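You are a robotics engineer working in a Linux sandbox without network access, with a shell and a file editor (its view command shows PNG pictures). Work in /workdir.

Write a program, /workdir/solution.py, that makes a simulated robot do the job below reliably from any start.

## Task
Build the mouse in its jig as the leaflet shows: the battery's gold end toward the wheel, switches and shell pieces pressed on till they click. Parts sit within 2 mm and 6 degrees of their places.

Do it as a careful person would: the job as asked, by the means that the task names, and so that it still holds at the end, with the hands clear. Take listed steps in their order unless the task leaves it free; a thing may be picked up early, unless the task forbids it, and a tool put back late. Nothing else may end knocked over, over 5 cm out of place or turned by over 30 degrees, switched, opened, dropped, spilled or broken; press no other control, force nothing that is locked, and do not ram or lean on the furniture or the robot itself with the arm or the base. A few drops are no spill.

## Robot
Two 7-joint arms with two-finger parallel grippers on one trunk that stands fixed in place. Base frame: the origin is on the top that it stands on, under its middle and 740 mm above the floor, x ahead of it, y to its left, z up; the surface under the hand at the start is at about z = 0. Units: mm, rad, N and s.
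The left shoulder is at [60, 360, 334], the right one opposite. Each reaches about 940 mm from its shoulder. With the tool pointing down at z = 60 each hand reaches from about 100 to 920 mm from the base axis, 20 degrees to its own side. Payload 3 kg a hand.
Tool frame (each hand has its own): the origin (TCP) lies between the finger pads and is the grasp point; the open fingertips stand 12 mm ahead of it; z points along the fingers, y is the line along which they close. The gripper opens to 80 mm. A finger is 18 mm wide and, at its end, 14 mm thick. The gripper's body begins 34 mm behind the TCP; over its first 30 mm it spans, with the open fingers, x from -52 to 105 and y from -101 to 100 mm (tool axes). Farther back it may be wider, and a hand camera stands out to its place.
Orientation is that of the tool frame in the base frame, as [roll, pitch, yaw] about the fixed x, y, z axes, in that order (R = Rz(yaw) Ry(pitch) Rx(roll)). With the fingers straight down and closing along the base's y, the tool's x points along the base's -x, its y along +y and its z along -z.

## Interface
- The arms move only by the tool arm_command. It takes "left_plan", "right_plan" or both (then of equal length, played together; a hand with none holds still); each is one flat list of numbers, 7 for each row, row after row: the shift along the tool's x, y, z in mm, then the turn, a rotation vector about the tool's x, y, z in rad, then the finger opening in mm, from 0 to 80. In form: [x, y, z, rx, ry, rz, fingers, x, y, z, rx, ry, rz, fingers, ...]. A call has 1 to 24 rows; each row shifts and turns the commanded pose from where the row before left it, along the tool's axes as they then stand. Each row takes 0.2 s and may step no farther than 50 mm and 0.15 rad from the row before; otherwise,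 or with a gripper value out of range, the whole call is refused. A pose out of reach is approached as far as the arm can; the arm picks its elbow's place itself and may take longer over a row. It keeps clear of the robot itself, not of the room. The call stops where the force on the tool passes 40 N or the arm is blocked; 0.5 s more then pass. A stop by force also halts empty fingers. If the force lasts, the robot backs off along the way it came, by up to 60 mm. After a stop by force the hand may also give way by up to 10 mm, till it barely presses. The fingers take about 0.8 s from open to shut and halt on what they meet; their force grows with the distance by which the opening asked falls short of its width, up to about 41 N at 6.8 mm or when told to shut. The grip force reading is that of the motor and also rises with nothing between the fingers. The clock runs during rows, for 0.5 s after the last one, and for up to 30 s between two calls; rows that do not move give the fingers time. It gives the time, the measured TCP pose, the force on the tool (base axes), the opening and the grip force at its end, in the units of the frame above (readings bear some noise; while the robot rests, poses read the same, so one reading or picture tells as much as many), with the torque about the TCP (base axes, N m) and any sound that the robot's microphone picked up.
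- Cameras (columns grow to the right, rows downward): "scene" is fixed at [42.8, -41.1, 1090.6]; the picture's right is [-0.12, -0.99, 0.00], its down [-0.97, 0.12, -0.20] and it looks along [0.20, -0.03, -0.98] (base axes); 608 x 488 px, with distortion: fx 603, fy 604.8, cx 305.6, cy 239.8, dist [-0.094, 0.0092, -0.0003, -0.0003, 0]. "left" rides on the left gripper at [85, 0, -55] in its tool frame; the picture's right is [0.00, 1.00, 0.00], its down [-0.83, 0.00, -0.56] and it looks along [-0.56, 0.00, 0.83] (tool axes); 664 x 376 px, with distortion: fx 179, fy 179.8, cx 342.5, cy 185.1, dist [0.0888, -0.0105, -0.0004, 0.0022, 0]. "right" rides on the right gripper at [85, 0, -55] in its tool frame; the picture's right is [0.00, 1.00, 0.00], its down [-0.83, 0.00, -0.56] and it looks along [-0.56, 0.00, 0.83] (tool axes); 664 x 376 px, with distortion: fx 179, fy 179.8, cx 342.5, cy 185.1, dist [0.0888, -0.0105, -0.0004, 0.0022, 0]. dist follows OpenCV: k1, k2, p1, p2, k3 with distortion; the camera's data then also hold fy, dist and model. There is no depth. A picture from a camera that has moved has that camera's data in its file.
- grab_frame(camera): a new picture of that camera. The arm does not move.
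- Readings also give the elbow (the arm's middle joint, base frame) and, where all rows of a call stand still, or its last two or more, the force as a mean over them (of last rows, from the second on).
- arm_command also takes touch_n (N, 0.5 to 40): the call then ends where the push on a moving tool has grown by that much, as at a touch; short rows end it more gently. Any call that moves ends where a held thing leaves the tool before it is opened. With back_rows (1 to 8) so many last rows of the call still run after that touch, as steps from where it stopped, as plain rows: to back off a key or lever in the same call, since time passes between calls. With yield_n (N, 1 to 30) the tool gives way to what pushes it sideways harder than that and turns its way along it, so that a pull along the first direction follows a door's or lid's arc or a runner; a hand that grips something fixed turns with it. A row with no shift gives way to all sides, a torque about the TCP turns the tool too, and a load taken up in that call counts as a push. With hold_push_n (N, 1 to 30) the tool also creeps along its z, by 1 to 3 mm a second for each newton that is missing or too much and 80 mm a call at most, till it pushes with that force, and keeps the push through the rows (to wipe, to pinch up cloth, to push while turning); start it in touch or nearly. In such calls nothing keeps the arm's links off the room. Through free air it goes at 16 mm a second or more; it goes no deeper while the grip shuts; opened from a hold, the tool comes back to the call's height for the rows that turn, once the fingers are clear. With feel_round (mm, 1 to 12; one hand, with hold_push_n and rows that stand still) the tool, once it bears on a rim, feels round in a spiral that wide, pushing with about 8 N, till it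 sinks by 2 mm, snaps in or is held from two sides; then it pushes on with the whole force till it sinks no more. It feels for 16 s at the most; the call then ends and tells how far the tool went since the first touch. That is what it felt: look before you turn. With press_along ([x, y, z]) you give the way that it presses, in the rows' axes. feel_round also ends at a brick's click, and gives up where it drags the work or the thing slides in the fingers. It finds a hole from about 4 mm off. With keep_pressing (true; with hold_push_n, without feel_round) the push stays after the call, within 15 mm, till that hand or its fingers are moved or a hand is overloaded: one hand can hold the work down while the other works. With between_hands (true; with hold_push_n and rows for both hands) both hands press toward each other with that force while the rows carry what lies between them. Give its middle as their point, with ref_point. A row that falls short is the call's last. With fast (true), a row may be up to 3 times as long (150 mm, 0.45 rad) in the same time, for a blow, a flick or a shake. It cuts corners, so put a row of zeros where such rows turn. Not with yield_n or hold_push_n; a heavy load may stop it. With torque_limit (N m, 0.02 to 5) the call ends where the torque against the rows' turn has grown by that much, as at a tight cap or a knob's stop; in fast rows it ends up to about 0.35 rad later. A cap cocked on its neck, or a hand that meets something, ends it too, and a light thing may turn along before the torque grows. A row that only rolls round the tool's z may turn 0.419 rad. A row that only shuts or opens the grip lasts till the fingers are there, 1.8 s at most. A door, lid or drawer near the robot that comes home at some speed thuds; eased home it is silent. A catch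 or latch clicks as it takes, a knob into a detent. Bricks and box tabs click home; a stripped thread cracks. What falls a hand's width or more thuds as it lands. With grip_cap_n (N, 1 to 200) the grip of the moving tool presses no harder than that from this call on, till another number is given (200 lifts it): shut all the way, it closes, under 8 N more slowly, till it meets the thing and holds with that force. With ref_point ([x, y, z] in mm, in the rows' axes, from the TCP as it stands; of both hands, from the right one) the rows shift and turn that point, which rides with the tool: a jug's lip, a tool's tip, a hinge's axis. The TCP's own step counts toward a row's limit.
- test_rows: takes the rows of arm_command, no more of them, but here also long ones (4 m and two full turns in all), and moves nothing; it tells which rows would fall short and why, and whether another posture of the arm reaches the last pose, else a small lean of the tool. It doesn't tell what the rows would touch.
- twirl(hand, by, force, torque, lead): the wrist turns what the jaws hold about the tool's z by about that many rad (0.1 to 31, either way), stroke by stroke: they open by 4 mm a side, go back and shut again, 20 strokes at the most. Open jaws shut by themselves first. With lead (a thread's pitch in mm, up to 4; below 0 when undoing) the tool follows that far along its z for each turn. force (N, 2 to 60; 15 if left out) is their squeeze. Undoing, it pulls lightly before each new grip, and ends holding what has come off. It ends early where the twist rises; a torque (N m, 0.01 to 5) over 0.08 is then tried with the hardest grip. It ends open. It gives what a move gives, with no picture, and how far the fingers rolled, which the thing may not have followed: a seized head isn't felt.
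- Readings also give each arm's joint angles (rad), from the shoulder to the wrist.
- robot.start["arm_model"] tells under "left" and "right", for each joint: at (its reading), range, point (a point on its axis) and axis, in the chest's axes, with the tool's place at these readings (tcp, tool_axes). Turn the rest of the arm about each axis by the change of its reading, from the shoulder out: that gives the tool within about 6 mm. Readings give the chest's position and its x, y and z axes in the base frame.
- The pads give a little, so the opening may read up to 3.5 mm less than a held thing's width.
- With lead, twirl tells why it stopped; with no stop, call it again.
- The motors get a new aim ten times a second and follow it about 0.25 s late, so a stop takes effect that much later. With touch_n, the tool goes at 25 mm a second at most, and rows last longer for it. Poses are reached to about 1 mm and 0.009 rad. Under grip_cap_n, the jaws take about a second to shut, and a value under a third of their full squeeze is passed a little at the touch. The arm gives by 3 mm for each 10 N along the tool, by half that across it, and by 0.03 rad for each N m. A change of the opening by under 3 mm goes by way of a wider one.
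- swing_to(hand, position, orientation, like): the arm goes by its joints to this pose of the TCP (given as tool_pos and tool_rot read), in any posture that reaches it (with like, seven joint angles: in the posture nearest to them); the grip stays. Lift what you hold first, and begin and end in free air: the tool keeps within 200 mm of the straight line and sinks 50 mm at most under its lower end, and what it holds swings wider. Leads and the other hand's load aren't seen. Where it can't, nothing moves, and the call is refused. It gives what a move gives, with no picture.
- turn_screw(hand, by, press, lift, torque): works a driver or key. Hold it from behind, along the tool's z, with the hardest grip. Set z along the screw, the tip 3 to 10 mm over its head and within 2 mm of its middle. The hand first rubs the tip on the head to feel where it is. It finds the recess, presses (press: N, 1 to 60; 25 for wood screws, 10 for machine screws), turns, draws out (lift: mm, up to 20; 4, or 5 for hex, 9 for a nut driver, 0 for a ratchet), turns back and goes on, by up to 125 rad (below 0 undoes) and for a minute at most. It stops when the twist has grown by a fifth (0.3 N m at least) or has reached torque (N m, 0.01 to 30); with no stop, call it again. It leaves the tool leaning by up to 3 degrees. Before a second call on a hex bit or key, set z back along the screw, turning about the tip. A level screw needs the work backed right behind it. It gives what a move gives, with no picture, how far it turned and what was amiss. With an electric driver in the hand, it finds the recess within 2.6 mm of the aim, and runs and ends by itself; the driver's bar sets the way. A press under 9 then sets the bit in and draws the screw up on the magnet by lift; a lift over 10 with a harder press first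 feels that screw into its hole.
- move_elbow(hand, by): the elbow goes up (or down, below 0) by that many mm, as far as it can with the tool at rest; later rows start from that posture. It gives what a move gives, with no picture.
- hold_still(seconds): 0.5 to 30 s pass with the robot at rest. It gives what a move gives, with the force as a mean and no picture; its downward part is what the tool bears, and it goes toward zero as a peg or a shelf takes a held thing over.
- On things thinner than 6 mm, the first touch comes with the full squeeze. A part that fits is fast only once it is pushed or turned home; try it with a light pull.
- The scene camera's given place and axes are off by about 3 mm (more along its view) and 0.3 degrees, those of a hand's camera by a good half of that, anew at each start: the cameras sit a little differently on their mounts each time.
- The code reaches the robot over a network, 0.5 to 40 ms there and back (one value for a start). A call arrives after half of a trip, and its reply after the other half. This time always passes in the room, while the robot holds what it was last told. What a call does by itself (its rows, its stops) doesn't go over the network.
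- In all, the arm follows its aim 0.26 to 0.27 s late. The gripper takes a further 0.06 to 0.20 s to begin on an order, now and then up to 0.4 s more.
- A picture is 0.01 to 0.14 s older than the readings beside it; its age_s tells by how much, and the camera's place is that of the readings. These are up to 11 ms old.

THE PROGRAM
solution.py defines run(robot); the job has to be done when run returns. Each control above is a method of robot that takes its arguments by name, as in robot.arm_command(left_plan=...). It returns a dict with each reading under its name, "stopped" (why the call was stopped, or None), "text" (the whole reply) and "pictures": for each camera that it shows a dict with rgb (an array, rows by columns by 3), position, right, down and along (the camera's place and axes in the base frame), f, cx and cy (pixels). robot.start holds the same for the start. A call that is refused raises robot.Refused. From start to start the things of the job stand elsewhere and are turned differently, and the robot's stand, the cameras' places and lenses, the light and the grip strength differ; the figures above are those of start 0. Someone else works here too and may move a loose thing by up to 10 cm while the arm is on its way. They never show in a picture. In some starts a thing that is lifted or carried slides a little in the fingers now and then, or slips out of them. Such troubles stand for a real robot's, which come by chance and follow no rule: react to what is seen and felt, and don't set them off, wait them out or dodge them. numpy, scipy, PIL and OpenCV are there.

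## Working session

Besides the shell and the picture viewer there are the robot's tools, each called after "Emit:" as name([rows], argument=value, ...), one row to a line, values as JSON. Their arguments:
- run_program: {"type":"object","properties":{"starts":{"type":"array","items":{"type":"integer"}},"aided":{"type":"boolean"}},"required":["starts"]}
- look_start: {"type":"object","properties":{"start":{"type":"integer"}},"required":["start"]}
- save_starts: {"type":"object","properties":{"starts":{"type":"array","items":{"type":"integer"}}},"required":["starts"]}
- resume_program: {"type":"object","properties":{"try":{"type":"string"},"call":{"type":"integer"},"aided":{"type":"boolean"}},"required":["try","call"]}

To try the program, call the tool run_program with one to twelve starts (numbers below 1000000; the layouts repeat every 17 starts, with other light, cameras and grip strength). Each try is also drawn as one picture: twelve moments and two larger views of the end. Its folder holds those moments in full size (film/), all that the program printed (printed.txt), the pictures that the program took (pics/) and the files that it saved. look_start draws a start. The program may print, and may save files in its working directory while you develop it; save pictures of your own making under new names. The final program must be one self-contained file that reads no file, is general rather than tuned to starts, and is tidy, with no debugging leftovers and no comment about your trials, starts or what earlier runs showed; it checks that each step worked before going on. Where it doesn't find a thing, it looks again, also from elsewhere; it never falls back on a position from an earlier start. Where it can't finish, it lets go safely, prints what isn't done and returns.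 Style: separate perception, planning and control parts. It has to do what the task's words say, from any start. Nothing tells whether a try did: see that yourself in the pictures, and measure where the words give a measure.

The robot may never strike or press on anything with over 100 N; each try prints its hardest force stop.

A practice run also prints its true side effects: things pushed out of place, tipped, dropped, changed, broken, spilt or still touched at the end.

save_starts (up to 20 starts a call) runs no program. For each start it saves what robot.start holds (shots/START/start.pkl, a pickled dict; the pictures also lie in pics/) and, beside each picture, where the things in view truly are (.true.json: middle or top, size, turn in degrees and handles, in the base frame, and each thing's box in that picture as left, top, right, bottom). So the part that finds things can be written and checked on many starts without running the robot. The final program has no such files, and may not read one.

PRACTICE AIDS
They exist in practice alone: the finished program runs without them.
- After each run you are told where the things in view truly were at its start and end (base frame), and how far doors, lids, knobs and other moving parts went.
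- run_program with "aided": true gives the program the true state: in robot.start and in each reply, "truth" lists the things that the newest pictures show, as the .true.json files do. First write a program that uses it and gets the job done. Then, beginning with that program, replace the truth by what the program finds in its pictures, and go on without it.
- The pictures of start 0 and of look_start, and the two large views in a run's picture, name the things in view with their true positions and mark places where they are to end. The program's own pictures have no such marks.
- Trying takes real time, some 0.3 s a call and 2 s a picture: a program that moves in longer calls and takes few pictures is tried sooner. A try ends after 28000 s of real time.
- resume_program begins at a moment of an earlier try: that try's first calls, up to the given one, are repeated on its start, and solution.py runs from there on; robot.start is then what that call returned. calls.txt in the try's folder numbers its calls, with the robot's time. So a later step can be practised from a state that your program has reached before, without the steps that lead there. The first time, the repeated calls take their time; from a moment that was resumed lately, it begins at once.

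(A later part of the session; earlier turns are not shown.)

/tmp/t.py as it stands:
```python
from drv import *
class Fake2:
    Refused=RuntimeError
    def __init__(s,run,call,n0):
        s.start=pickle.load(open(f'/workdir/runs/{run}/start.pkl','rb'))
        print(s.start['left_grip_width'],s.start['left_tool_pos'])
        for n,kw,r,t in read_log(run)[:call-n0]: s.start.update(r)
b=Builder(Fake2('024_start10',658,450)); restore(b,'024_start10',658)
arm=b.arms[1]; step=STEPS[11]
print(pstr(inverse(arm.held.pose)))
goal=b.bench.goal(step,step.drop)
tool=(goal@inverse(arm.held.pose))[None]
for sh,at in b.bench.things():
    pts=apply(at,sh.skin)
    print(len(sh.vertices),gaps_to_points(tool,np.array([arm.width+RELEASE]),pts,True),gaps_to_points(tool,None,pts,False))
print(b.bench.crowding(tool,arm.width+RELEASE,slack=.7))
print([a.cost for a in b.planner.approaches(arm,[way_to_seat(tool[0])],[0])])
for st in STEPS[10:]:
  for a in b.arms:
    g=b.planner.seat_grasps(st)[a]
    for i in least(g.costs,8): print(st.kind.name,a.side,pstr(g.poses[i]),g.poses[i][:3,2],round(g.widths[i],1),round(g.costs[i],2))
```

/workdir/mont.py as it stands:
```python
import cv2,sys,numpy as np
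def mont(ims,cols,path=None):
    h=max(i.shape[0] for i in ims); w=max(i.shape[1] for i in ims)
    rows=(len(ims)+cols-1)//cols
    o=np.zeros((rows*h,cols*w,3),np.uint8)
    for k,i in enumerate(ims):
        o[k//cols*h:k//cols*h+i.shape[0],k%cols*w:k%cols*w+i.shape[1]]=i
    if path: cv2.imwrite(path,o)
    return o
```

```bash
cd /workdir && cat src/44_plan.py src/60_arm.py
```

```text
CARRY_HEIGHT = 110.0
RELEASE = 4.0
STAND_OFF = 80.0
PASSING_COST = 2.0
DEAD_END = 12.0


@dataclass(eq=False)
class Approach:
    """How an arm comes to a tool pose: it swings to the start of `path`, then goes straight along it."""
    arm: object
    postures: np.ndarray
    path: list
    cost: float
    width: float = 0.0
    opening: float = 0.0
    grasp: np.ndarray = None


def backed(tool, distance):
    return shifted(tool, -distance * tool[:3, 2])


def raised(tool, height=CARRY_HEIGHT):
    return shifted(tool, Z * max(height - tool[2, 3], 0))


def way_to_grasp(tool):
    return [raised(backed(tool, 40)), backed(tool, 40), tool]


def way_to_seat(tool):
    return [raised(tool), shifted(tool, 30 * Z), tool]


def leaning(tools):
    return 2.5 * (1 + tools[..., 2, 2])


def cheapest(options):
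    best = min(options, key=lambda option: option.cost, default=None)
    return best if best and np.isfinite(best.cost) else None


def least(costs, count):
    order = np.argsort(costs)[:count]
    return order[np.isfinite(costs[order])]


def camera_tools(target, distance, directions, prices):
    """Tool poses whose camera sees the target from the given directions, and their costs."""
    cameras = np.array([pose(tool_axes(-d, np.cross(d, Z)), target + distance * d) for d in directions])
    aims = np.array([pose(turn(X * up) @ turn(Y * aside)) for up, aside in ((-0.3, 0), (-0.3, 0.55), (-0.3, -0.55), (0.05, 0), (-0.5, 0))])
    tools = cameras[:, None, None] @ np.array(spins(Z, 12))[:, None] @ aims @ inverse(CAMERA_MOUNT)
    return tools.reshape(-1, 4, 4), (np.repeat(prices, 12)[:, None] + (0, 0.1, 0.1, 0.15, 0.3)).ravel()


class Hole:
    """Where a seat may lie round its expected place, given where the part has failed to go in."""

    def __init__(self):
        self.places = lattice(0.1, 2, 2, 0)
        self.belief = (1 + np.square(self.places).sum(1) / 0.5) ** -2.5
        self.overlap = np.exp(-np.square(self.places[:, None] - self.places).sum(-1) / 0.2)

    def likeliest(self):
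        return self.places[(self.overlap @ self.belief).argmax()]

    def missed(self, place):
        self.belief *= 1 - 0.9 * np.exp(-np.square(self.places - place)[:, :2].sum(1) / 0.15)


class Planner:
    """Chooses grasps, passes between the hands, and places to look from."""

    def __init__(self, bench, arms):
        self.bench, self.arms = bench, arms
        self.random = np.random.default_rng(1)
        self.seat_grasps = functools.cache(self.seat_grasps)

    @staticmethod
    def approaches(arm, paths, costs, others=None):
        if not len(paths):
            return []
        postures, strains = arm.reach.postures([path[::-1] for path in paths], others, arm.joints)
        return [Approach(arm, track[::-1], path, cost + strain)
                for track, path, cost, strain in zip(postures, paths, costs, strains)]

    def hand_clearance(self, tools):
        """How far the hand stays from the room and from a safe height over all loose parts."""
        balls = apply_each(tools, HAND_BALLS[:, :3])
        return (np.minimum(self.bench.room.distance(balls), balls[..., 2] - LOOSE_TOP) - HAND_BALLS[:, 3]).min(1)

    def seat_grasps(self, step):
        """For each arm, the grasps with which it can set the part in its place."""
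        grasps, twins = grasps_of(step.kind), np.array(step.kind.symmetries)
        tools = (self.bench.goal(step, step.drop) @ twins[:, None] @ grasps.poses).reshape(-1, 4, 4)
        number = np.tile(np.arange(len(grasps.costs)), len(twins))
        costs = self.bench.crowding(tools, grasps.widths[number] + RELEASE, self.bench.loose)
        costs += grasps.costs[number] + leaning(tools)
        chosen, result = least(costs, 90), {}
        for arm in self.arms:
            best = np.full(len(grasps.costs), np.inf)
            options = self.approaches(arm, [way_to_seat(tool) for tool in tools[chosen]], costs[chosen])
            np.minimum.at(best, number[chosen], [option.cost for option in options])
            result[arm] = Grasps(grasps.poses, grasps.widths, best)
        return result

    def pick_options(self, find):
        """All free ways to grasp a loose part: tool poses, numbers of the grasps, openings and costs."""
        grasps, twins = grasps_of(find.kind), np.array(find.kind.symmetries)
        tools = (find.pose @ twins[:, None] @ grasps.poses).reshape(-1, 4, 4)
        number = np.tile(np.arange(len(grasps.costs)), len(twins))
        openings = grasps.widths[number] + RELEASE
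        costs = self.bench.crowding(tools, openings, [find]) + 0.4
        free = np.flatnonzero(np.isfinite(costs))
        wide = self.bench.crowding(tools[free], openings[free] + RELEASE, [find])
        openings[free] += RELEASE * (wide < costs[free])
        costs = np.minimum(wide, costs[free]) + grasps.costs[number[free]] + 0.6 * leaning(tools[free])
        return tools[free], number[free], openings[free], costs

    def picks(self, arm, find, options, extra, count):
        tools, number, openings, costs = options
        grasps, chosen = grasps_of(find.kind), least(costs + extra, 3 * count)
        for distance in (5, 11, 20):
            chosen = chosen[np.isfinite(self.bench.crowding(tools[chosen] @ pose(None, -distance * Z), openings[chosen], [find]))]
        chosen = chosen[:count]
        found = self.approaches(arm, [way_to_grasp(tool) for tool in tools[chosen]], (costs + extra)[chosen])
        for approach, i in zip(found, chosen):
            approach.width, approach.opening = grasps.widths[number[i]], openings[i]
            approach.grasp = inverse(find.pose) @ tools[i]
        return [approach for approach in found if np.isfinite(approach.cost)]

    def pick(self, find, step):
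        """The best way to pick a part up so that it can be seated, at once or by the other hand."""
        options, seats = self.pick_options(find), self.seat_grasps(step)
        found = [pick for arm in self.arms for pick in self.picks(arm, find, options, seats[arm].costs[options[1]], 30)]
        if not found or cheapest(found).cost > 5:
            grasps, numbers = grasps_of(find.kind), list(dict.fromkeys(options[1][np.argsort(options[3])]))
            for arm in self.arms:
                onward = np.full(len(grasps.costs), DEAD_END)
                for i in numbers[:260]:
                    onward[i] = self.takings(arm, grasps.poses[i], grasps.widths[i], step).costs.min(initial=DEAD_END)
                found += self.picks(arm, find, options, PASSING_COST + onward[options[1]], 40)
        return cheapest(found)

    def takings(self, giver, grasp, width, step):
        """The grasps with which the other hand can take a held part over and then seat it."""
        seats, twins = self.seat_grasps(step)[giver.other], np.array(step.kind.symmetries)
        seats = seats[least(seats.costs, max(8, 80 // len(twins)))]
        poses = (twins[:, None] @ seats.poses).reshape(-1, 4, 4)
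        widths, costs = np.tile(seats.widths, len(twins)), np.tile(seats.costs, len(twins))
        for taken in np.unique(widths):
            fingers, rest = gaps_between_hands(inverse(grasp) @ poses[widths == taken], width + RELEASE, taken + 1.5 * RELEASE)
            costs[widths == taken] += crowding(fingers - 0.4, rest)
        return Grasps(poses, widths, costs)

    def seating(self, arm, step):
        """How the arm brings a part that it holds to where it may be let go."""
        goal = self.bench.goal(step, step.drop)
        tools = goal @ np.array(step.kind.symmetries) @ inverse(arm.held.pose)
        costs = self.bench.crowding(tools, arm.width + RELEASE + 1, slack=1.2) + leaning(tools)
        chosen = least(costs, 12)
        return cheapest(self.approaches(arm, [way_to_seat(tool) for tool in tools[chosen]], costs[chosen]))

    def pressing(self, step):
        """How to bring a shut hand's tips onto a part, right over its foot."""
        goal = self.bench.goal(step)
        skin, foot = apply(goal, step.kind.shape.skin), apply(goal, step.foot)
        tools, costs = [], []
        for spin, shift in itertools.product(spins(Z, 4), lattice(1.5, 15, 15, 0)):
            tool = pose((goal @ spin)[:3, :3] @ DOWN, foot + shift)
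            local = apply(inverse(tool), skin)
            under = np.flatnonzero((np.abs(local[:, :2]) < (8, 14)).all(1))
            if len(under):
                first = skin[under[local[under, 2] < local[under, 2].min() + 0.4]]
                tools.append(tool @ pose(None, Z * (local[under, 2].min() - TIP)))
                costs.append(0.3 * np.linalg.norm((first.mean(0) - foot)[:2]) + 0.03 * np.linalg.norm(shift))
        tools = np.array(tools)
        costs = costs + self.bench.crowding(tools, 0, slack=0.7)
        chosen = least(costs, 20)
        return cheapest([option for arm in self.arms for option in self.approaches(
            arm, [way_to_seat(tool) for tool in tools[chosen]], costs[chosen] + 0.001 * np.linalg.norm(foot - arm.pose[:3, 3]))])

    def laying(self, arm, step):
        """How to lay a held part on a free spot of the board so that it can then be grasped better."""
        kind, found = step.kind, []
        spot = self.bench.free_spot()
        for up in kind.rests + kind.shape.rests:
            parts = np.array([lying(kind, up, heading, spot) for heading in np.arange(24) * np.pi / 12])
            twins = (parts[:, None] @ np.array(kind.symmetries)).reshape(-1, 4, 4)
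            tools = pose(None, Z) @ twins @ inverse(arm.held.pose)
            costs = self.bench.crowding(tools, arm.width + RELEASE, slack=0.7) + 0.5 * leaning(tools)
            chosen = least(costs, 30)
            lay = cheapest(self.approaches(arm, [way_to_seat(tool) for tool in tools[chosen]], costs[chosen]))
            if lay:
                pick = self.pick(Find(kind, shifted(lay.path[-1], -Z) @ arm.held.pose), step)
                lay.cost += (pick.cost if pick else 3 * DEAD_END) + self.random.uniform(0, 1)
                found.append(lay)
        return cheapest(found)

    def rendezvous(self, holder, guest_tool):
        """Approaches that bring the holder's hand, and the other hand to a pose in its tool frame, together."""
        own = np.tile(np.eye(4), (4000, 1, 1))
        own[:, :3, :3] = Rotation.random(len(own), self.random).as_matrix()
        places = self.random.uniform((70, 20, 75), (130, 140, 160), (len(own), 3))
        places[::2, 0] *= -1
        own[:, :3, 3] = apply(self.bench.jig, places)
        tools, costs = {holder: own, holder.other: own @ guest_tool}, 0.006 * places[:, 2]
        for arm, tool in tools.items():
            room = np.minimum(self.hand_clearance(tool), self.hand_clearance(tool @ pose(None, -STAND_OFF * Z)))
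            easy = unit((0.25, -np.sign(arm.kin.shoulder[1]), -1))
            costs += np.where(room > 15, 1 - tool[:, :3, 2] @ easy, np.inf)
        chosen = least(costs, 40)
        pairs = zip(*(self.approaches(arm, [[backed(t, STAND_OFF), backed(t, 40), t] for t in tool[chosen]], costs[chosen] / 4)
                      for arm, tool in tools.items()))
        for hold, visit in sorted(pairs, key=lambda pair: pair[0].cost + pair[1].cost):
            if hold.cost + visit.cost < 4 and all(
                    a.arm.reach.clearance(a.postures, b.arm.kin.balls(b.postures[-1])[0], hand=False).min() > 0
                    for a, b in ((hold, visit), (visit, hold))):
                return hold, visit
        return None

    def meeting(self, giver, step):
        """Where the hands meet to pass a part on: the giver's approach and the taker's, or None."""
        takings = self.takings(giver, inverse(giver.held.pose), giver.width, step)
        for i in least(takings.costs, 6):
            pair = self.rendezvous(giver, giver.held.pose @ takings.poses[i])
            if pair:
                take = pair[1]
                take.width, take.opening, take.grasp = takings.widths[i], takings.widths[i] + 1.5 * RELEASE, takings.poses[i]
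                return pair
        return None

    def inspection(self, holder):
        """How to show a held part to the other hand's camera: the holder's approach and the viewer's, or None."""
        held, shape = holder.held, holder.held.kind.shape
        rays = apply(held.pose, thinned(shape.skin, shape.radius / 3))[:, None, None] + ASPECTS[:, None] * np.geomspace(2, 100, 14)[:, None]
        hidden = np.any([box_distance(rays, *box) < 0 for box in hand_boxes(holder.width + 1)], axis=(0, 3)).mean(0)
        prices = 3 * hidden + 3 * np.square(ASPECTS @ unit(CAMERA_MOUNT[:3, 3] - held.centre))
        tools, costs = camera_tools(held.centre, 78 + shape.radius, ASPECTS, prices)
        chosen = least(costs + np.square(tools[:, 2, 2] + 0.2), 600)
        gaps = gaps_between_hands(tools[chosen], holder.width, holder.other.width)
        for i in chosen[np.minimum(*gaps) > 18][:40:5]:
            pair = self.rendezvous(holder, tools[i])
            if pair:
                return pair
        return None

    def viewpoint(self, target, distance, merit):
        """How to bring a camera to look at the target; `merit` gives a cost for each direction from the target."""
        directions = ASPECTS[ASPECTS[:, 2] > 0.25]
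        tools, costs = map(np.concatenate, zip(*(camera_tools(target, distance + further, directions, merit(directions) + further / 70)
                                                 for further in (0, 35, 80))))
        costs = np.where(self.hand_clearance(tools) > 14, costs + 0.2 * leaning(tools), np.inf)
        costs += np.exp(-(self.bench.room.distance(apply_each(tools, HAND_BALLS[:, :3])) - HAND_BALLS[:, 3]).min(1) / 25)
        found = []
        for arm in self.arms:
            own = costs + 0.1 * np.linalg.norm(turn_vector(tools[:, :3, :3] @ arm.pose[:3, :3].T), axis=1)
            own += 0.001 * np.linalg.norm(target - arm.pose[:3, 3])
            chosen = least(own, 2500)
            for batch in (chosen[:16], chosen[16:200:4], chosen[200:900:10], chosen[900::20]):
                if len(batch) and not (found and cheapest(found).cost < own[batch[0]] + 0.5):
                    options = self.approaches(arm, [[tool] for tool in tools[batch]], own[batch])
                    found += [option for option in options if np.isfinite(option.cost)]
        return cheapest(found)
# =============================================================================
# CONTROL: moving the arms
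# =============================================================================

class Setback(Exception):
    """A step did not work; it may be tried again."""


class Arm:
    """One arm with its gripper and camera."""

    def __init__(self, robot, side, readings, room):
        self.robot, self.side, self.readings = robot, side, readings
        self.kin = Kinematics(readings["arm_model"][side], np.array(readings["chest position"]))
        self.reach = Reach(self.kin, room)
        self.other = None
        self.aim = self.pose
        self.opening = min(80.0, self.width)
        self.camera = HandCamera()
        self.held = None
        self.clicked = False

    def read(self, name):
        return np.array(self.readings[f"{self.side}_{name}"], float)

    @property
    def pose(self):
        return pose(Rotation.from_euler("xyz", self.read("tool_rot")).as_matrix(), self.read("tool_pos"))

    @property
    def joints(self):
        return self.read("joint angles")

    @property
    def width(self):
        return float(self.read("grip_width"))

    @property
    def force(self):
        return self.read("contact_force")

    @property
    def balls(self):
        return self.kin.balls(self.joints)[0]

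    def call(self, control, **arguments):
        reply = getattr(self.robot, control)(**arguments)
        self.readings.update(reply)
        self.clicked |= any(sound in str(reply.get("heard")) for sound in ("snap", "click"))
        if self.held and "left the tool" in (reply["stopped"] or ""):
            self.held, self.aim = None, self.pose
            raise Setback("it slipped out of the fingers")
        return reply

    def rows(self, targets, step):
        rows, at = [], self.aim
        for target in targets:
            shift = target[:3, 3] - at[:3, 3]
            twist = turn_vector(at[:3, :3].T @ target[:3, :3])
            count = int(max(np.linalg.norm(shift) / step, np.linalg.norm(twist) / 0.14)) + 1
            for i in range(count):
                axes = at[:3, :3] @ turn(twist * i / count)
                rows.append([*(axes.T @ shift / count), *(twist / count), self.opening])
            at = target
        return rows

    def move(self, *targets, step=45.0, rest=0, **options):
        """Goes straight through the targets and returns why it stopped early, or None."""
        rows = self.rows(targets, step) + [[0] * 6 + [self.opening]] * rest
        self.aim = targets[-1].copy() if targets else self.aim
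        for first in range(0, len(rows), 24):
            plan = [float(v) for row in rows[first:first + 24] for v in row]
            reply = self.call("arm_command", **{f"{self.side}_plan": plan}, **options)
            stopped = reply["stopped"] or ("out of reach" if "out of reach" in reply["text"] else None)
            if stopped or "hold_push_n" in options or "yield_n" in options:
                self.aim = self.pose
            if stopped:
                return stopped
        return None

    def travel(self, *targets, **options):
        stopped = self.move(*targets, **options)
        if stopped:
            self.reach.refused.append(self.joints)
            raise Setback(f"the {self.side} arm stopped on its way: {stopped}")

    def set_fingers(self, opening, force=None):
        self.opening = float(np.clip(opening, 0, 80))
        self.move(rest=2, **({"grip_cap_n": force} if force else {}))

    def release(self):
        self.held = None
        self.set_fingers(self.width + RELEASE + 1)

    def swing_straight(self, joints, target):
        """Goes by the joints to a posture; where that is refused, the tool traces the same way."""
        try:
            reply = self.call("swing_to", hand=self.side, position=target[:3, 3].tolist(), like=joints.tolist(),
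                              orientation=Rotation.from_matrix(target[:3, :3]).as_euler("xyz").tolist())
        except self.robot.Refused:
            between = np.linspace(self.joints, joints, 3 + int(np.abs(joints - self.joints).max() / 0.12))[1:-1]
            self.reach.refused.append(joints)
            self.travel(*self.kin.forward(between)[0], target, rest=1)
            self.reach.refused.pop()
            return
        self.aim = self.pose if reply["stopped"] else target.copy()
        if reply["stopped"]:
            raise Setback(f"the {self.side} arm stopped in a swing: {reply['stopped']}")

    def swing(self, joints, target):
        """Goes by the joints to a posture, round whatever is in the way."""
        way = self.reach.way(self.joints, joints, self.other.balls)
        if way is None:
            self.reach.refused.append(joints)
            raise Setback(f"the {self.side} arm finds no free way")
        for via in way[:-1]:
            self.swing_straight(via, self.kin.forward(via)[0][0])
        self.swing_straight(joints, target)

    def park(self):
        """Waits beside the work board, out of the other arm's way."""
        target = pose(DOWN, self.kin.shoulder * (1, 1, 0) + (340, np.sign(self.kin.shoulder[1]) * 80, 330))
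        if separation(self.pose, target)[0] > 20:
            self.swing(self.reach.postures([[target]])[0][0, 0], target)

    def follow(self, approach, stages=None):
        self.swing(approach.postures[0], approach.path[0])
        if approach.path[1:stages]:
            self.travel(*approach.path[1:stages], rest=1)

    def glide(self, target):
        """Goes a short way by the joints, which ends more exactly than a straight move."""
        self.swing_straight(self.kin.solve(target, [self.joints], 8, relax=False)[0][0], target)

    def shot(self):
        data = self.robot.grab_frame(camera=self.side)["pictures"][self.side]
        hands = {arm.side: (arm.width, arm.pose) for arm in (self, self.other)}
        return {**data, "side": self.side, "tool": self.pose, "hands": hands}

    def picture(self):
        return self.camera.picture(self.shot())
```

```bash
cd /workdir && cat src/62_builder.py; cat lib.py drv.py
```

```text
# The hand's heading and lean, and where the jig then lies in the tool frame.
CALIBRATION_VIEWS = ((0.3, -0.3, ((55, 100, 79), (95, 0, 79), (55, -100, 79))),
                     (-1.3, 0, ((0, 0, 79), (50, 0, 137), (20, 60, 97))),
                     (-2.8, -0.3, ((55, 100, 79), (95, 0, 79), (55, -100, 79), (20, 0, 79))))


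def from_above(directions):
    return 4 * (1 - directions[:, 2])


def other_side(*seen_from):
    """A cost for view directions that prefers a clear angle to those seen from already."""
    return lambda directions: sum(3 * np.square(np.arccos(np.clip(directions @ unit(d), -1, 1)) - 1) for d in seen_from)


class Builder:
    def __init__(self, robot):
        self.robot, readings = robot, dict(robot.start)
        chest = np.array(readings["chest position"])
        room = Room([readings["arm_model"][side]["point"][0] + chest for side in ("left", "right")])
        self.arms = left, right = [Arm(robot, side, readings, room) for side in ("left", "right")]
        left.other, right.other = right, left
        self.bench = Bench(room)
        self.planner = Planner(self.bench, self.arms)

    def clear_view(self):
        for arm in self.arms:
            high = raised(pose(DOWN, arm.pose[:3, 3]), 340)
            arm.move(high, shifted(high, X * min(450 - high[0, 3], 0)))
        for arm in sorted(self.arms, key=lambda arm: -arm.pose[1, 3] * np.sign(arm.kin.shoulder[1])):
            arm.park()

    def overviews(self):
        """Pictures of the whole table: from the scene camera, then from each hand held high."""
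        data = self.robot.grab_frame(camera="scene")["pictures"]["scene"]
        yield Picture(data, stated_pose(data))
        for arm in self.arms:
            arm.travel(pose(turn(Y * 0.4) @ DOWN, arm.aim[:3, 3] * (0.9, 0.25, 1)))
            picture = arm.picture()
            arm.park()
            yield picture

    def find_board(self):
        """Finds the jig, and by its pins the true places of the hands' cameras."""
        self.clear_view()
        self.bench.set_jig(needed(next((jig for jig in map(find_jig, self.overviews()) if jig is not None), None),
                                  "the jig was not found"))
        self.bench.set_jig(needed(find_jig(self.look(self.bench.jig[:3, 3], from_above, 200)), "the jig was not found"))
        for arm in self.arms:
            arm.other.park()
            if self.calibrate(arm) < 15:
                raise Setback("the jig's pins were not found")

    def calibrate(self, arm):
        shots, side = [], np.sign(arm.kin.shoulder[1])
        for heading, lean, places in CALIBRATION_VIEWS:
            rotation = turn(Z * side * heading) @ turn(Y * lean) @ DOWN
            tools = np.array([raised(pose(rotation, self.bench.jig[:3, 3] - rotation @ place), 85) for place in places])
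            for tool in tools[self.planner.hand_clearance(tools) > 10]:
                approach = cheapest(self.planner.approaches(arm, [[tool]], [0], arm.other.balls))
                if approach:
                    arm.follow(approach)
                    shots.append(arm.shot())
        jig, sightings = arm.camera.calibrate(shots, self.bench.jig)
        self.bench.set_jig(jig)
        print('  calibrated', arm.side, sightings, pstr(jig), pstr(arm.camera.error))
        return sightings

    def look(self, target, merit, distance):
        for attempt in range(4):
            approach = self.planner.viewpoint(target, distance, merit)
            try:
                if approach:
                    approach.arm.other.park()
                    approach.arm.follow(approach)
                    return approach.arm.picture()
            except Setback as e:
                print('  !!', e, approach.postures)
                continue
        raise Setback("no camera can be brought there")

    def look_twice(self, target, distance=105):
        above = self.look(target, from_above, distance)
        return [above, self.look(target, other_side(above.pose[:3, 3] - target), distance)]

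    def locate(self, kind, point):
        pictures = self.look_twice(point)
        ground = np.r_[point[:2], self.bench.level(point)]
        if kind is WHEEL:
            return find_near(kind, pictures, self.bench.jig @ WHEEL_STAND, self.bench.things(self.bench.loose))
        return find_lying(kind, pictures, ground, 8, self.bench.things(self.bench.loose))

    def pick(self, find, step):
        approach = self.planner.pick(find, step)
        if approach is None:
            raise Setback("there is no room to grasp it")
        arm, tool = approach.arm, approach.path[-1]
        arm.other.park()
        arm.opening = approach.opening
        arm.follow(approach, 2)
        tool = shifted(tool, Z * max(0.3 - self.bench.finger_height(tool[None], approach.opening)[0], 0))
        picture = arm.picture()
        again = find_near(find.kind, [picture], find.pose, self.bench.things([find]), sway=(0, 0, 0.1), leeway=TIGHT)
        print('  again', round(again.quality, 2), round(drift(again, find, picture.pose), 2), 'cost', round(approach.cost, 1))
        if again.evidence < 0.15 * find.evidence or drift(again, find, picture.pose) > 1.5:
            arm.travel(approach.path[0])
            raise Setback("it is no longer where it was seen")
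        if not self.grasp(arm, tool, approach, find):
            arm.travel(*approach.path[1::-1], step=20)
            raise Setback("the fingers missed it")
        self.bench.loose.remove(find)
        arm.travel(shifted(tool, 20 * Z), raised(tool), step=20)
        return arm

    @staticmethod
    def grasp(arm, tool, approach, find):
        """Closes the fingers on a part at a tool pose close ahead, and tells whether they hold it."""
        arm.travel(backed(tool, 15), rest=2)
        arm.glide(backed(tool, 12))
        arm.glide(tool)
        if np.linalg.norm(arm.force) > 8:
            print('  bumped', arm.force)
            arm.reach.refused.append(arm.joints)
            return False
        arm.set_fingers(0, GRIP)
        print('  grasp', arm.side, dstr(arm.pose, tool), 'width', arm.width, 'of', round(approach.width, 1), arm.force)
        if abs(arm.width - approach.width + 1) > 2.5 or arm.width < 0.3:
            arm.set_fingers(approach.opening)
            return False
        error = apply(inverse(tool), arm.pose[:3, 3]) * (1, 0, 1)
        arm.held = Find(find.kind, shifted(inverse(tool) @ find.pose, -error))
        return True

    def find_held(self, arm, pictures):
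        leeway = (2, 0.5, 2, 0.01, 0.1, 0.01) if len(pictures) > 1 else TIGHT
        find = find_near(arm.held.kind, pictures, arm.held.pose, self.bench.things(), arm.side, (4, 2, 4), (0.1, 0.4, 0.1), leeway)
        print('  held', len(pictures), dstr(find.pose, arm.held.pose, find.kind.shape.centre), round(find.evidence), round(find.quality, 2), arm.width)
        return find

    def has_slid(self, arm):
        return drift(self.find_held(arm, [arm.picture()]), arm.held, arm.camera.mount) > 1.2

    def meet(self, hold, visit, stages=None):
        visit.arm.park()
        hold.arm.swing(hold.postures[-1], hold.path[-1])
        visit.arm.follow(visit, stages)

    def inspect(self, arm):
        """Measures with both hands' cameras how the part lies in the fingers."""
        self.meet(*needed(self.planner.inspection(arm), "it cannot be shown to the other hand"))
        arm.held = self.find_held(arm, [arm.picture(), arm.other.picture()])
        arm.other.travel(backed(arm.other.aim, STAND_OFF))

    def pass_on(self, give, take):
        giver, taker = give.arm, take.arm
        taker.opening = take.opening
        self.meet(give, take, 2)
        giver.held = self.find_held(giver, [giver.picture(), taker.picture()])
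        part = Find(giver.held.kind, giver.pose @ giver.held.pose)
        if not self.grasp(taker, part.pose @ take.grasp, take, part):
            taker.travel(backed(taker.aim, 20), backed(taker.aim, STAND_OFF), step=20)
            raise Setback("the other hand missed it")
        giver.release()
        giver.travel(backed(giver.aim, 20), backed(giver.aim, STAND_OFF), step=20)
        return taker

    def lay_down(self, arm, step):
        lay = needed(self.planner.laying(arm, step), "it cannot be laid down")
        arm.other.park()
        arm.follow(lay, 1)
        arm.travel(shifted(lay.path[-1], 6 * Z), rest=1)
        arm.move(shifted(lay.path[-1], -3 * Z), step=0.8, touch_n=2)
        place = apply(arm.pose, arm.held.centre)
        arm.release()
        arm.travel(backed(arm.aim, 20), raised(backed(arm.aim, 20)), step=15)
        return place

    def fetch(self, step):
        """Gets the part into a hand, held so that it can be seated; gives that hand's way to the seat."""
        arm = next((arm for arm in self.arms if arm.held), None)
        doubtful = arm is not None
        for _ in range(6):
            arm = arm or self.pick(self.locate(step.kind), step)
            if doubtful or self.has_slid(arm):
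                self.inspect(arm)
            approach = self.planner.seating(arm, step)
            if approach:
                return approach
            meeting = self.planner.meeting(arm, step)
            if meeting:
                arm, doubtful = self.pass_on(*meeting), True
            else:
                self.examine(self.lay_down(arm, step), [step.kind])
                arm, doubtful = None, False
        raise Setback("no grasp was found with which it can be seated")

    def seat(self, step, approach):
        arm = approach.arm
        goal = twin_nearest(step.kind, self.bench.goal(step), approach.path[-1] @ arm.held.pose)
        arm.other.park()
        arm.follow(approach, 1)
        arm.travel(shifted(goal, Z * (step.lead + 8)) @ inverse(arm.held.pose), rest=1)
        print('  hover', LOG.n, arm.side, pstr(inverse(arm.held.pose)))
        if self.has_slid(arm):
            raise Setback("it slid in the fingers")
        arm.clicked = False
        self.insert(arm, step, goal)
        if step.clicks and not step.drop and not arm.clicked:
            arm.move(shifted(goal, -6 * Z) @ inverse(arm.held.pose), step=0.7, touch_n=12)
            print('   push', dstr(arm.pose @ arm.held.pose, goal, step.foot), arm.clicked)
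        arm.release()
        arm.travel(shifted(arm.aim, 20 * Z), step=8)
        arm.travel(raised(arm.aim))
        return arm.clicked

    def insert(self, arm, step, goal):
        """Lowers the part till it touches, again and again round the place, till it sinks into its seat."""
        tool, target = goal @ inverse(arm.held.pose), apply(goal, step.foot)
        hole, error = Hole(), np.zeros(3)
        for attempt in range(12):
            aim = hole.likeliest() - error
            arm.glide(shifted(tool, aim + Z * (step.lead + 1.5)))
            arm.move(shifted(tool, aim + Z * (step.drop - 1.5)), step=0.7, touch_n=min(4 + 2 * attempt, 8))
            foot = apply(arm.pose @ arm.held.pose, step.foot) - target
            print('   poke', foot @ self.bench.base[:3, :3], arm.clicked, arm.width)
            if arm.clicked or foot[2] < max(step.lead - 2, (step.lead + step.drop) / 2):
                return
            hole.missed(foot)
            error += 0.4 * ((foot - aim) * (1, 1, 0) - error)
        raise Setback("it did not go into its seat")

    def press(self, step):
        """Presses a seated part home with the shut fingers, and tells whether it clicked."""
        approach = needed(self.planner.pressing(step), "there is no room to press it")
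        arm, tool = approach.arm, approach.path[-1]
        arm.other.park()
        arm.opening, arm.clicked = 0.0, False
        arm.follow(approach, 1)
        arm.travel(shifted(tool, Z * (step.lead + 2)), rest=2)
        arm.move(shifted(tool, -6 * Z), step=0.9, touch_n=12)
        print('   press', dstr(arm.pose, tool), arm.clicked, apply(inverse(self.bench.base), tool[:3, 3]))
        arm.travel(approach.path[0])
        return arm.clicked

    def check(self, step):
        """Finds the base, which has some play in the jig, and the part in it."""
        goal = self.bench.goal(step)
        pictures = self.look_twice((apply(goal, step.kind.shape.centre) + self.bench.base[:3, 3]) / 2, 110)
        flat = (1, 1, 0.01, 1e-4, 1e-4, 0.03)
        others = self.bench.things()[1:] + [(step.kind.shape, goal)]
        base = find_near(BASE, pictures, self.bench.base, others, reach=(3.5, 3.5, 0), sway=(0, 0, 0), leeway=flat)
        moved = base.pose @ inverse(self.bench.base)
        self.bench.base = base.pose
        for find in self.bench.fitted.values():
            find.pose = moved @ find.pose
        find = find_near(step.kind, pictures, moved @ goal, self.bench.things())
        print('  base', pstr(inverse(self.bench.jig) @ base.pose), round(base.quality, 2), 'placed', dstr(inverse(base.pose) @ find.pose, inverse(base.pose) @ moved @ goal, step.kind.shape.centre), round(find.quality, 2))
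        return find

    def fit(self, step):
        clicked = self.seat(step, self.fetch(step))
        if step.clicks and not clicked:
            self.check(step)
            self.press(step)
        self.bench.fitted[step] = self.check(step)

    def recover(self):
        """Brings both hands into free air."""
        for arm in sorted(self.arms, key=lambda arm: arm.held is not None):
            arm.aim = arm.pose
            if separation(arm.pose, arm.other.pose)[0] < STAND_OFF:
                arm.move(backed(arm.aim, STAND_OFF), step=20)
            elif arm.pose[2, 3] < CARRY_HEIGHT - 5:
                arm.move(raised(arm.aim), step=15)


def needed(plan, complaint):
    if plan is None:
        raise Setback(complaint)
    return plan


GRIP = 25
"""dev: loads all src parts into one namespace"""
import os
for _v in('OMP_NUM_THREADS','OPENBLAS_NUM_THREADS'): os.environ[_v]='1'
import glob as _g, pickle, time, sys
for _f in sorted(_g.glob('/workdir/src/*.py')):
    exec(compile(open(_f).read(),_f,'exec'),globals())
np.set_printoptions(precision=2,suppress=True,linewidth=170)
from mont import mont
MR=turn(-Z*np.pi/2)
LOG=None
class Logged:
    """wraps the robot, logs all calls"""
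    def __init__(s,robot):
        global LOG; LOG=s
        s._r=robot; s.start=robot.start; s.Refused=robot.Refused; s.n=0; s.truth={}; s.f=open('log.pkl','wb'); s.t0=time.time(); s.fits=0
        pickle.dump({k:v for k,v in s.start.items() if k!='pictures'},open('start.pkl','wb'))
    def __getattr__(s,name):
        def f(**kw):
            t=time.time()
            try: r=getattr(s._r,name)(**kw)
            except s.Refused as e:
                print('  REFUSED',s.n,name,*[np.array(kw[k]) for k in('hand','position') if k in kw]); raise
            s.n+=1
            pickle.dump((name,kw,{k:v for k,v in r.items() if k!='pictures'},time.time()-t),s.f); s.f.flush()
            s.last=r
            return r
        return f
def read_log(run):
    f=open(f'/workdir/runs/{run}/log.pkl','rb'); o=[]
    try:
        while 1: o.append(pickle.load(f))
    except EOFError: return o
def overlay(v,shape,T,px=360,g=.7,edges=True):
    k=px/v.size; im=cv2.resize((255*(np.clip(v.rgb,0,255)/255)**g).astype(np.uint8)[...,::-1],(px,px),interpolation=cv2.INTER_CUBIC).copy()
    if edges:
        o=v.outline(shape,T,max(.5,5/k/v.scale))
        for p in (o.pixels+.5)*k-.5: cv2.circle(im,tuple(np.int32(p*16)),8,(0,255,255),-1,cv2.LINE_AA,4)
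    return im
def make_arms(robot):
    rd=dict(robot.start)
    room=Room([np.array(rd['arm_model'][h]['point'][0])+rd['chest position'] for h in('left','right')])
    L,R=[Arm(robot,h,rd,room) for h in('left','right')]; L.other=R; R.other=L
    return L,R,room
TRUE={'sensor lens':LENS,'mouse circuit board':CIRCUIT,'red microswitch':SWITCH,'scroll wheel':WHEEL,'mouse battery':BATTERY,'steel weight':WEIGHT,'orange speed key':KEY,'nose strip':NOSE,'left mouse button':LEFT_BUTTON,'right mouse button':RIGHT_BUTTON,'teal palm cover':COVER}
def pstr(T): return f'{T[:3,3].round(2)} {np.degrees(turn_vector(T[:3,:3])).round(1)}'
def dstr(a,b,p=np.zeros(3)): return f'{(apply(a,p)-apply(b,p)).round(2)} {np.degrees(difference(a,b)[1]).round(1)}'
def pack(p):
    q=Picture.__new__(Picture); q.__dict__.update(p.__dict__); q.rgb=cv2.imencode('.png',p.rgb.astype(np.uint8))[1]; q.open=None; return q
def unpack(q):
    q.rgb=cv2.imdecode(q.rgb,1).astype(np.float32); q.open=np.ones(q.rgb.shape[:2],np.float32); return q
_best_fit=best_fit; _views_of=views_of; LASTV=None; TAG=['']
def views_of(*a,**k):
    global LASTV; LASTV=(a,k); return _views_of(*a,**k)
def best_fit(kind,views,*a,**k):
    f=_best_fit(kind,views,*a,**k); f.views=None
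    if kind is BASE: return f
    global TILES
    TILES=[overlay(v,kind.shape,f.pose,300) for v in views]
    cv2.putText(TILES[0],f'{LOG.n if LOG else 0} {TAG[0]} {kind.name} e{f.evidence:.0f} q{f.quality:.2f}',(2,14),0,.45,(255,255,255))
    if LOG:
        LOG.fits+=1; os.makedirs('fit',exist_ok=True); mont(TILES,len(TILES),f'fit/{LOG.n:04d}_{LOG.fits:03d}.jpg')
    return f
_picture=HandCamera.picture
def _pic(self,data):
    p=_picture(self,data); p.call=data.get('call')
    if LOG and p.call:
        os.makedirs('cam',exist_ok=True); pickle.dump((p.pose,data['side'],data['widths'],{k:v[1] for k,v in data['hands'].items()},{k:v for k,v in data.items() if k not in('rgb','hands')}),open(f'cam/{p.call}.pkl','wb'))
    return p
HandCamera.picture=_pic
_shot=Arm.shot
def _sh(self):
    d=_shot(self); d.update(call=LOG.n,side=self.side,widths={a.side:a.width for a in(self,self.other)}); return d
Arm.shot=_sh
@functools.cache
def pic_files(run):
    calls=[int(l.split()[0]) for l in open(f'/workdir/runs/{run}/calls.txt') if 'grab_frame' in l]
    files=sorted((f for f in _g.glob(f'/workdir/runs/{run}/pics/*.png') if '/000_' not in f),key=lambda f:int(f.split('/')[-1].split('_')[0]))
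    return dict(zip(calls[::-1],files[::-1]))
def load_pic(run,call):
    T,side,w,h,d=pickle.load(open(f'/workdir/runs/{run}/cam/{call}.pkl','rb'))
    d['rgb']=cv2.imread(pic_files(run)[call])[...,::-1]; d['hands']={k:(w[k],h[k]) for k in h}
    p=Picture(d,T); p.call=call; p.data=d; return p
"""dev driver"""
from lib import *
import lib, traceback
def dump(b):
    K=lambda f:f and (KINDS.index(f.kind),f.pose)
    pickle.dump(dict(jig=b.bench.jig,base=b.bench.base,loose=[K(f) for f in b.bench.loose],fitted={STEPS.index(s):K(f) for s,f in b.bench.fitted.items()},arms=[(a.camera.error,a.camera.bias,a.aim,a.opening,K(a.held)) for a in b.arms]),open(f'state_{lib.LOG.n}.pkl','wb'))
def restore(b,run,call):
    s=pickle.load(open(f'/workdir/runs/{run}/state_{call}.pkl','rb')); F=lambda k:k and Find(KINDS[k[0]],k[1])
    b.bench.set_jig(s['jig']); b.bench.base=s.get('base',s['jig']); b.bench.loose=[F(k) for k in s['loose']]; b.bench.fitted={STEPS[i]:F(k) for i,k in s['fitted'].items()}
    for a,v in zip(b.arms,s['arms']): a.camera.error,a.camera.bias,a.aim,a.opening=v[:4]; a.held=F(v[4])
def from_truth(b,truth):
    w=np.array([t for t in truth if 'wheel' in t['name']][0]['centre'])-(5,85,14)
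    b.bench.set_jig(pose(MR,w))
    for t in truth:
        if t['name'] in TRUE:
            k=TRUE[t['name']]; c=np.array(t['centre']); up=min(k.rests+k.shape.rests,key=lambda u:abs(u[2]-np.cos(np.radians(t.get('tilt',0))))) if k is not BATTERY else Z
            b.bench.loose.append(Find(k,lying(k,up,0,np.r_[c[:2],b.bench.level(c)]) if k is not WHEEL else b.bench.jig@WHEEL_STAND))
def true_of(b,kind):
    return [(apply(inverse(b.bench.jig),t['centre']).round(1),t['yaw'],t.get('tilt')) for t in lib.LOG.last.get('truth') or [] if TRUE.get(t['name']) is kind]
class Fake:
    Refused=RuntimeError
    def __init__(s,run,call):
        s.start=pickle.load(open(f'/workdir/runs/{run}/start.pkl','rb'))
        L=read_log(run); n0=len(open(f'/workdir/runs/{run}/calls.txt').readlines())-len(L)
        for n,kw,r,t in L[:call-n0]: s.start.update(r)
def offline(run,call,state):
    b=Builder(Fake(run,call)); restore(b,run,state); return b
```

```bash
cd /workdir && cat dev_a.py dev_b.py sv.py t.py truth.py ed.py
```

```text
import sys; sys.path.insert(0,'/workdir')
from drv import *
RES=('024_start10',658)
class Aided(Builder):
    def examine(b,*a): pass
    def locate(b,kind):
        for a in b.arms: a.park()
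        c=[np.array(t['centre']) for t in lib.LOG.grab_frame(camera='scene')['truth'] if TRUE.get(t['name']) is kind and np.linalg.norm(t['centre']-b.bench.jig[:3,3])>50]
        old=[f for f in b.bench.loose if f.kind is kind]; c=(c+[f.centre for f in old])[0]
        if old: b.bench.loose.remove(min(old,key=lambda f:np.linalg.norm(f.centre-c)))
        f=Builder.locate(b,kind,c); b.bench.loose.append(f); print('  found',f.centre-c,round(f.quality,2)); return f
def run(robot):
    robot=Logged(robot); b=Aided(robot)
    if RES: restore(b,*RES); robot.n=RES[1]
    else:
        b.clear_view()
        from_truth(b,robot.grab_frame(camera='scene')['truth'])
        for a in b.arms: print(b.calibrate(a),pstr(b.bench.jig)); a.park()
    for step in STEPS:
        for attempt in range(3):
            if step in b.bench.fitted: break
            if attempt==2: return
            dump(b); print(robot.n,step.kind.name)
            try: b.fit(step); print('  true',true_of(b,step.kind))
            except Setback as e: print('!!',robot.n,e); b.recover()
import sys; sys.path.insert(0,'/workdir')
from drv import *
def well_seen(p,pts):
    u=p.project(pts); J=np.stack([p.project(pts+X)-u,p.project(pts+Y)-u],-1); ray=unit(p.pose[:3,3]-pts)
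    return (np.abs(np.linalg.det(J))>.45)&(ray[:,2]>.55)&(u[:,0]>8)&(u[:,0]<656)&(u[:,1]>8)&(u[:,1]<232)
def run(robot):
    sys.stdout=open('out.txt','w',1)
    robot=Logged(robot); b=Builder(robot); t0=time.time(); c0=time.process_time()
    b.find_board(); dump(b); info=dict(state=robot.n,over=[],close=[])
    print(robot.n,time.time()-t0,time.process_time()-c0)
    pts=apply(b.bench.jig,flat_grid((0,-50,0),390,280,.05).reshape(-1,3)); pts[:,2]=b.bench.level(pts)
    pts=pts[(pts[:,0]>-10)&(b.bench.room.distance(pts+5*Z)>0)]; tr=[]
    while len(pts)>12 and len(info['over'])<14:
        n=np.array([len(x) for x in cKDTree(pts).query_ball_point(pts,110)]); target=pts[n.argmax()]
        try:
            p=b.look(target,from_above,180); info['over'].append(robot.n); pts=pts[~well_seen(p,pts)]
            for t in robot.last['truth']:
                if t['name'] in TRUE and not any(np.linalg.norm(np.subtract(o['centre'],t['centre']))<3 and o['name']==t['name'] for o in tr): tr.append(t)
        except Setback as e: print('!!',e,target); b.recover()
        pts=pts[np.linalg.norm(pts-target,axis=1)>50]
    print(len(info['over']),'overviews',len(tr),'parts',robot.n,time.time()-t0)
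    tr.sort(key=lambda t:t['centre'][1])
    for t in tr:
        try: P=b.look_twice(np.array(t['centre'])); info['close'].append((t,[p.call for p in P]))
        except Setback as e: print('!!',e,t['name']); b.recover()
    pickle.dump(info,open('info.pkl','wb')); print(robot.n,time.time()-t0,time.process_time()-c0)
from drv import *
import glob,lib
RUNS=sorted((r.split('/')[-1] for r in glob.glob('/workdir/runs/02[78]_*')),key=lambda r:int(r.split('start')[1]))
def setup(run):
    info=pickle.load(open(f'/workdir/runs/{run}/info.pkl','rb')); return offline(run,info['state'],info['state']),info
from sv import *
from multiprocessing import Pool
def job(run):
    b,info=setup(run); out=[]; b.bench.loose=[Find(WHEEL,b.bench.jig@WHEEL_STAND)]; tr=[t for t,_ in info['close'] if 'wheel' not in t['name']]; C=np.array([t['centre'] for t in tr])
    for c in info['over']+[cs[0] for _,cs in info['close']]:
        p=load_pic(run,c); g=GroundMap(p,b.bench); S=g.spots()
        def crop(pt,label):
            im=np.uint8(np.clip(p.sample(flat_grid(pt,30,30,2))[0]*1.2,0,255))[:120,:120,::-1].copy(); cv2.putText(im,label,(1,10),0,.35,(0,0,255)); return im
        for t,ok in zip(tr,g.shows(C)):
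            k=TRUE[t['name']]
            if ok:
                m=[s for s in S if np.linalg.norm(s.points-g.grid[g.pixels(np.array(t['centre']))],axis=1).min()<k.shape.radius*.6+2]
                w=max([s.weight for s in m],default=0); out.append(('T',k.name,w,np.linalg.norm((m[0].place-t['centre'])[:2]) if m else 0,crop(np.array(t['centre']),f'{run[-2:]} {c} {k.name[:6]} {w:.0f}')))
        for s in S:
            if all(np.linalg.norm((s.place-t['centre'])[:2])>TRUE[t['name']].shape.radius+12 for t in tr): out.append(('F','',s.weight,0,crop(s.place,f'{run[-2:]} {c} {s.weight:.0f}')))
    return out
R=sum(Pool(2).map(job,RUNS),[])
for k in set(KINDS)-{WHEEL}:
    w=np.array([r[2:4] for r in R if r[1]==k.name]); print(k.name,len(w),np.percentile(w[:,0],[0,5,20,50,100]).round(),np.percentile(w[:,1],[50,90,100]).round(1))
F=sorted([r for r in R if r[0]=='F'],key=lambda r:-r[2]); print(len(F),[sum(r[2]>x for r in F) for x in(5,10,20,40)])
Tm=sorted([r for r in R if r[0]=='T'],key=lambda r:r[2])
mont([r[4] for r in Tm[:24]]+[r[4] for r in F[:144:2]],12,'v/a.jpg')
import json,glob,numpy as np
def layout(i):
    out=[]
    for j in (i%17,i%17+17,i%17+34):
        for f in glob.glob(f'/workdir/shots/{j}/pics/*.true.json'):
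            tr=json.load(open(f)); tr=tr if isinstance(tr,list) else tr['things']
            for t in tr:
                if 'centre' in t and not any(o['name']==t['name'] and np.linalg.norm(np.subtract(o['centre'],t['centre']))<5 for o in out): out.append(t)
    return out
def sub(p,*pairs):
    import glob
    p=p if p.endswith('.py') else glob.glob(f'/workdir/src/{p}*')[0]
    s=open(p).read()
    for a,b in zip(pairs[::2],pairs[1::2]):
        if isinstance(a,tuple):
            i=s.index(a[0]); j=s.index(a[1],i) if a[1] else len(s); s=s[:i]+b+s[j:]
        else:
            assert a in s,(p,a); s=s.replace(a,b)
    open(p,'w').write(s)
```

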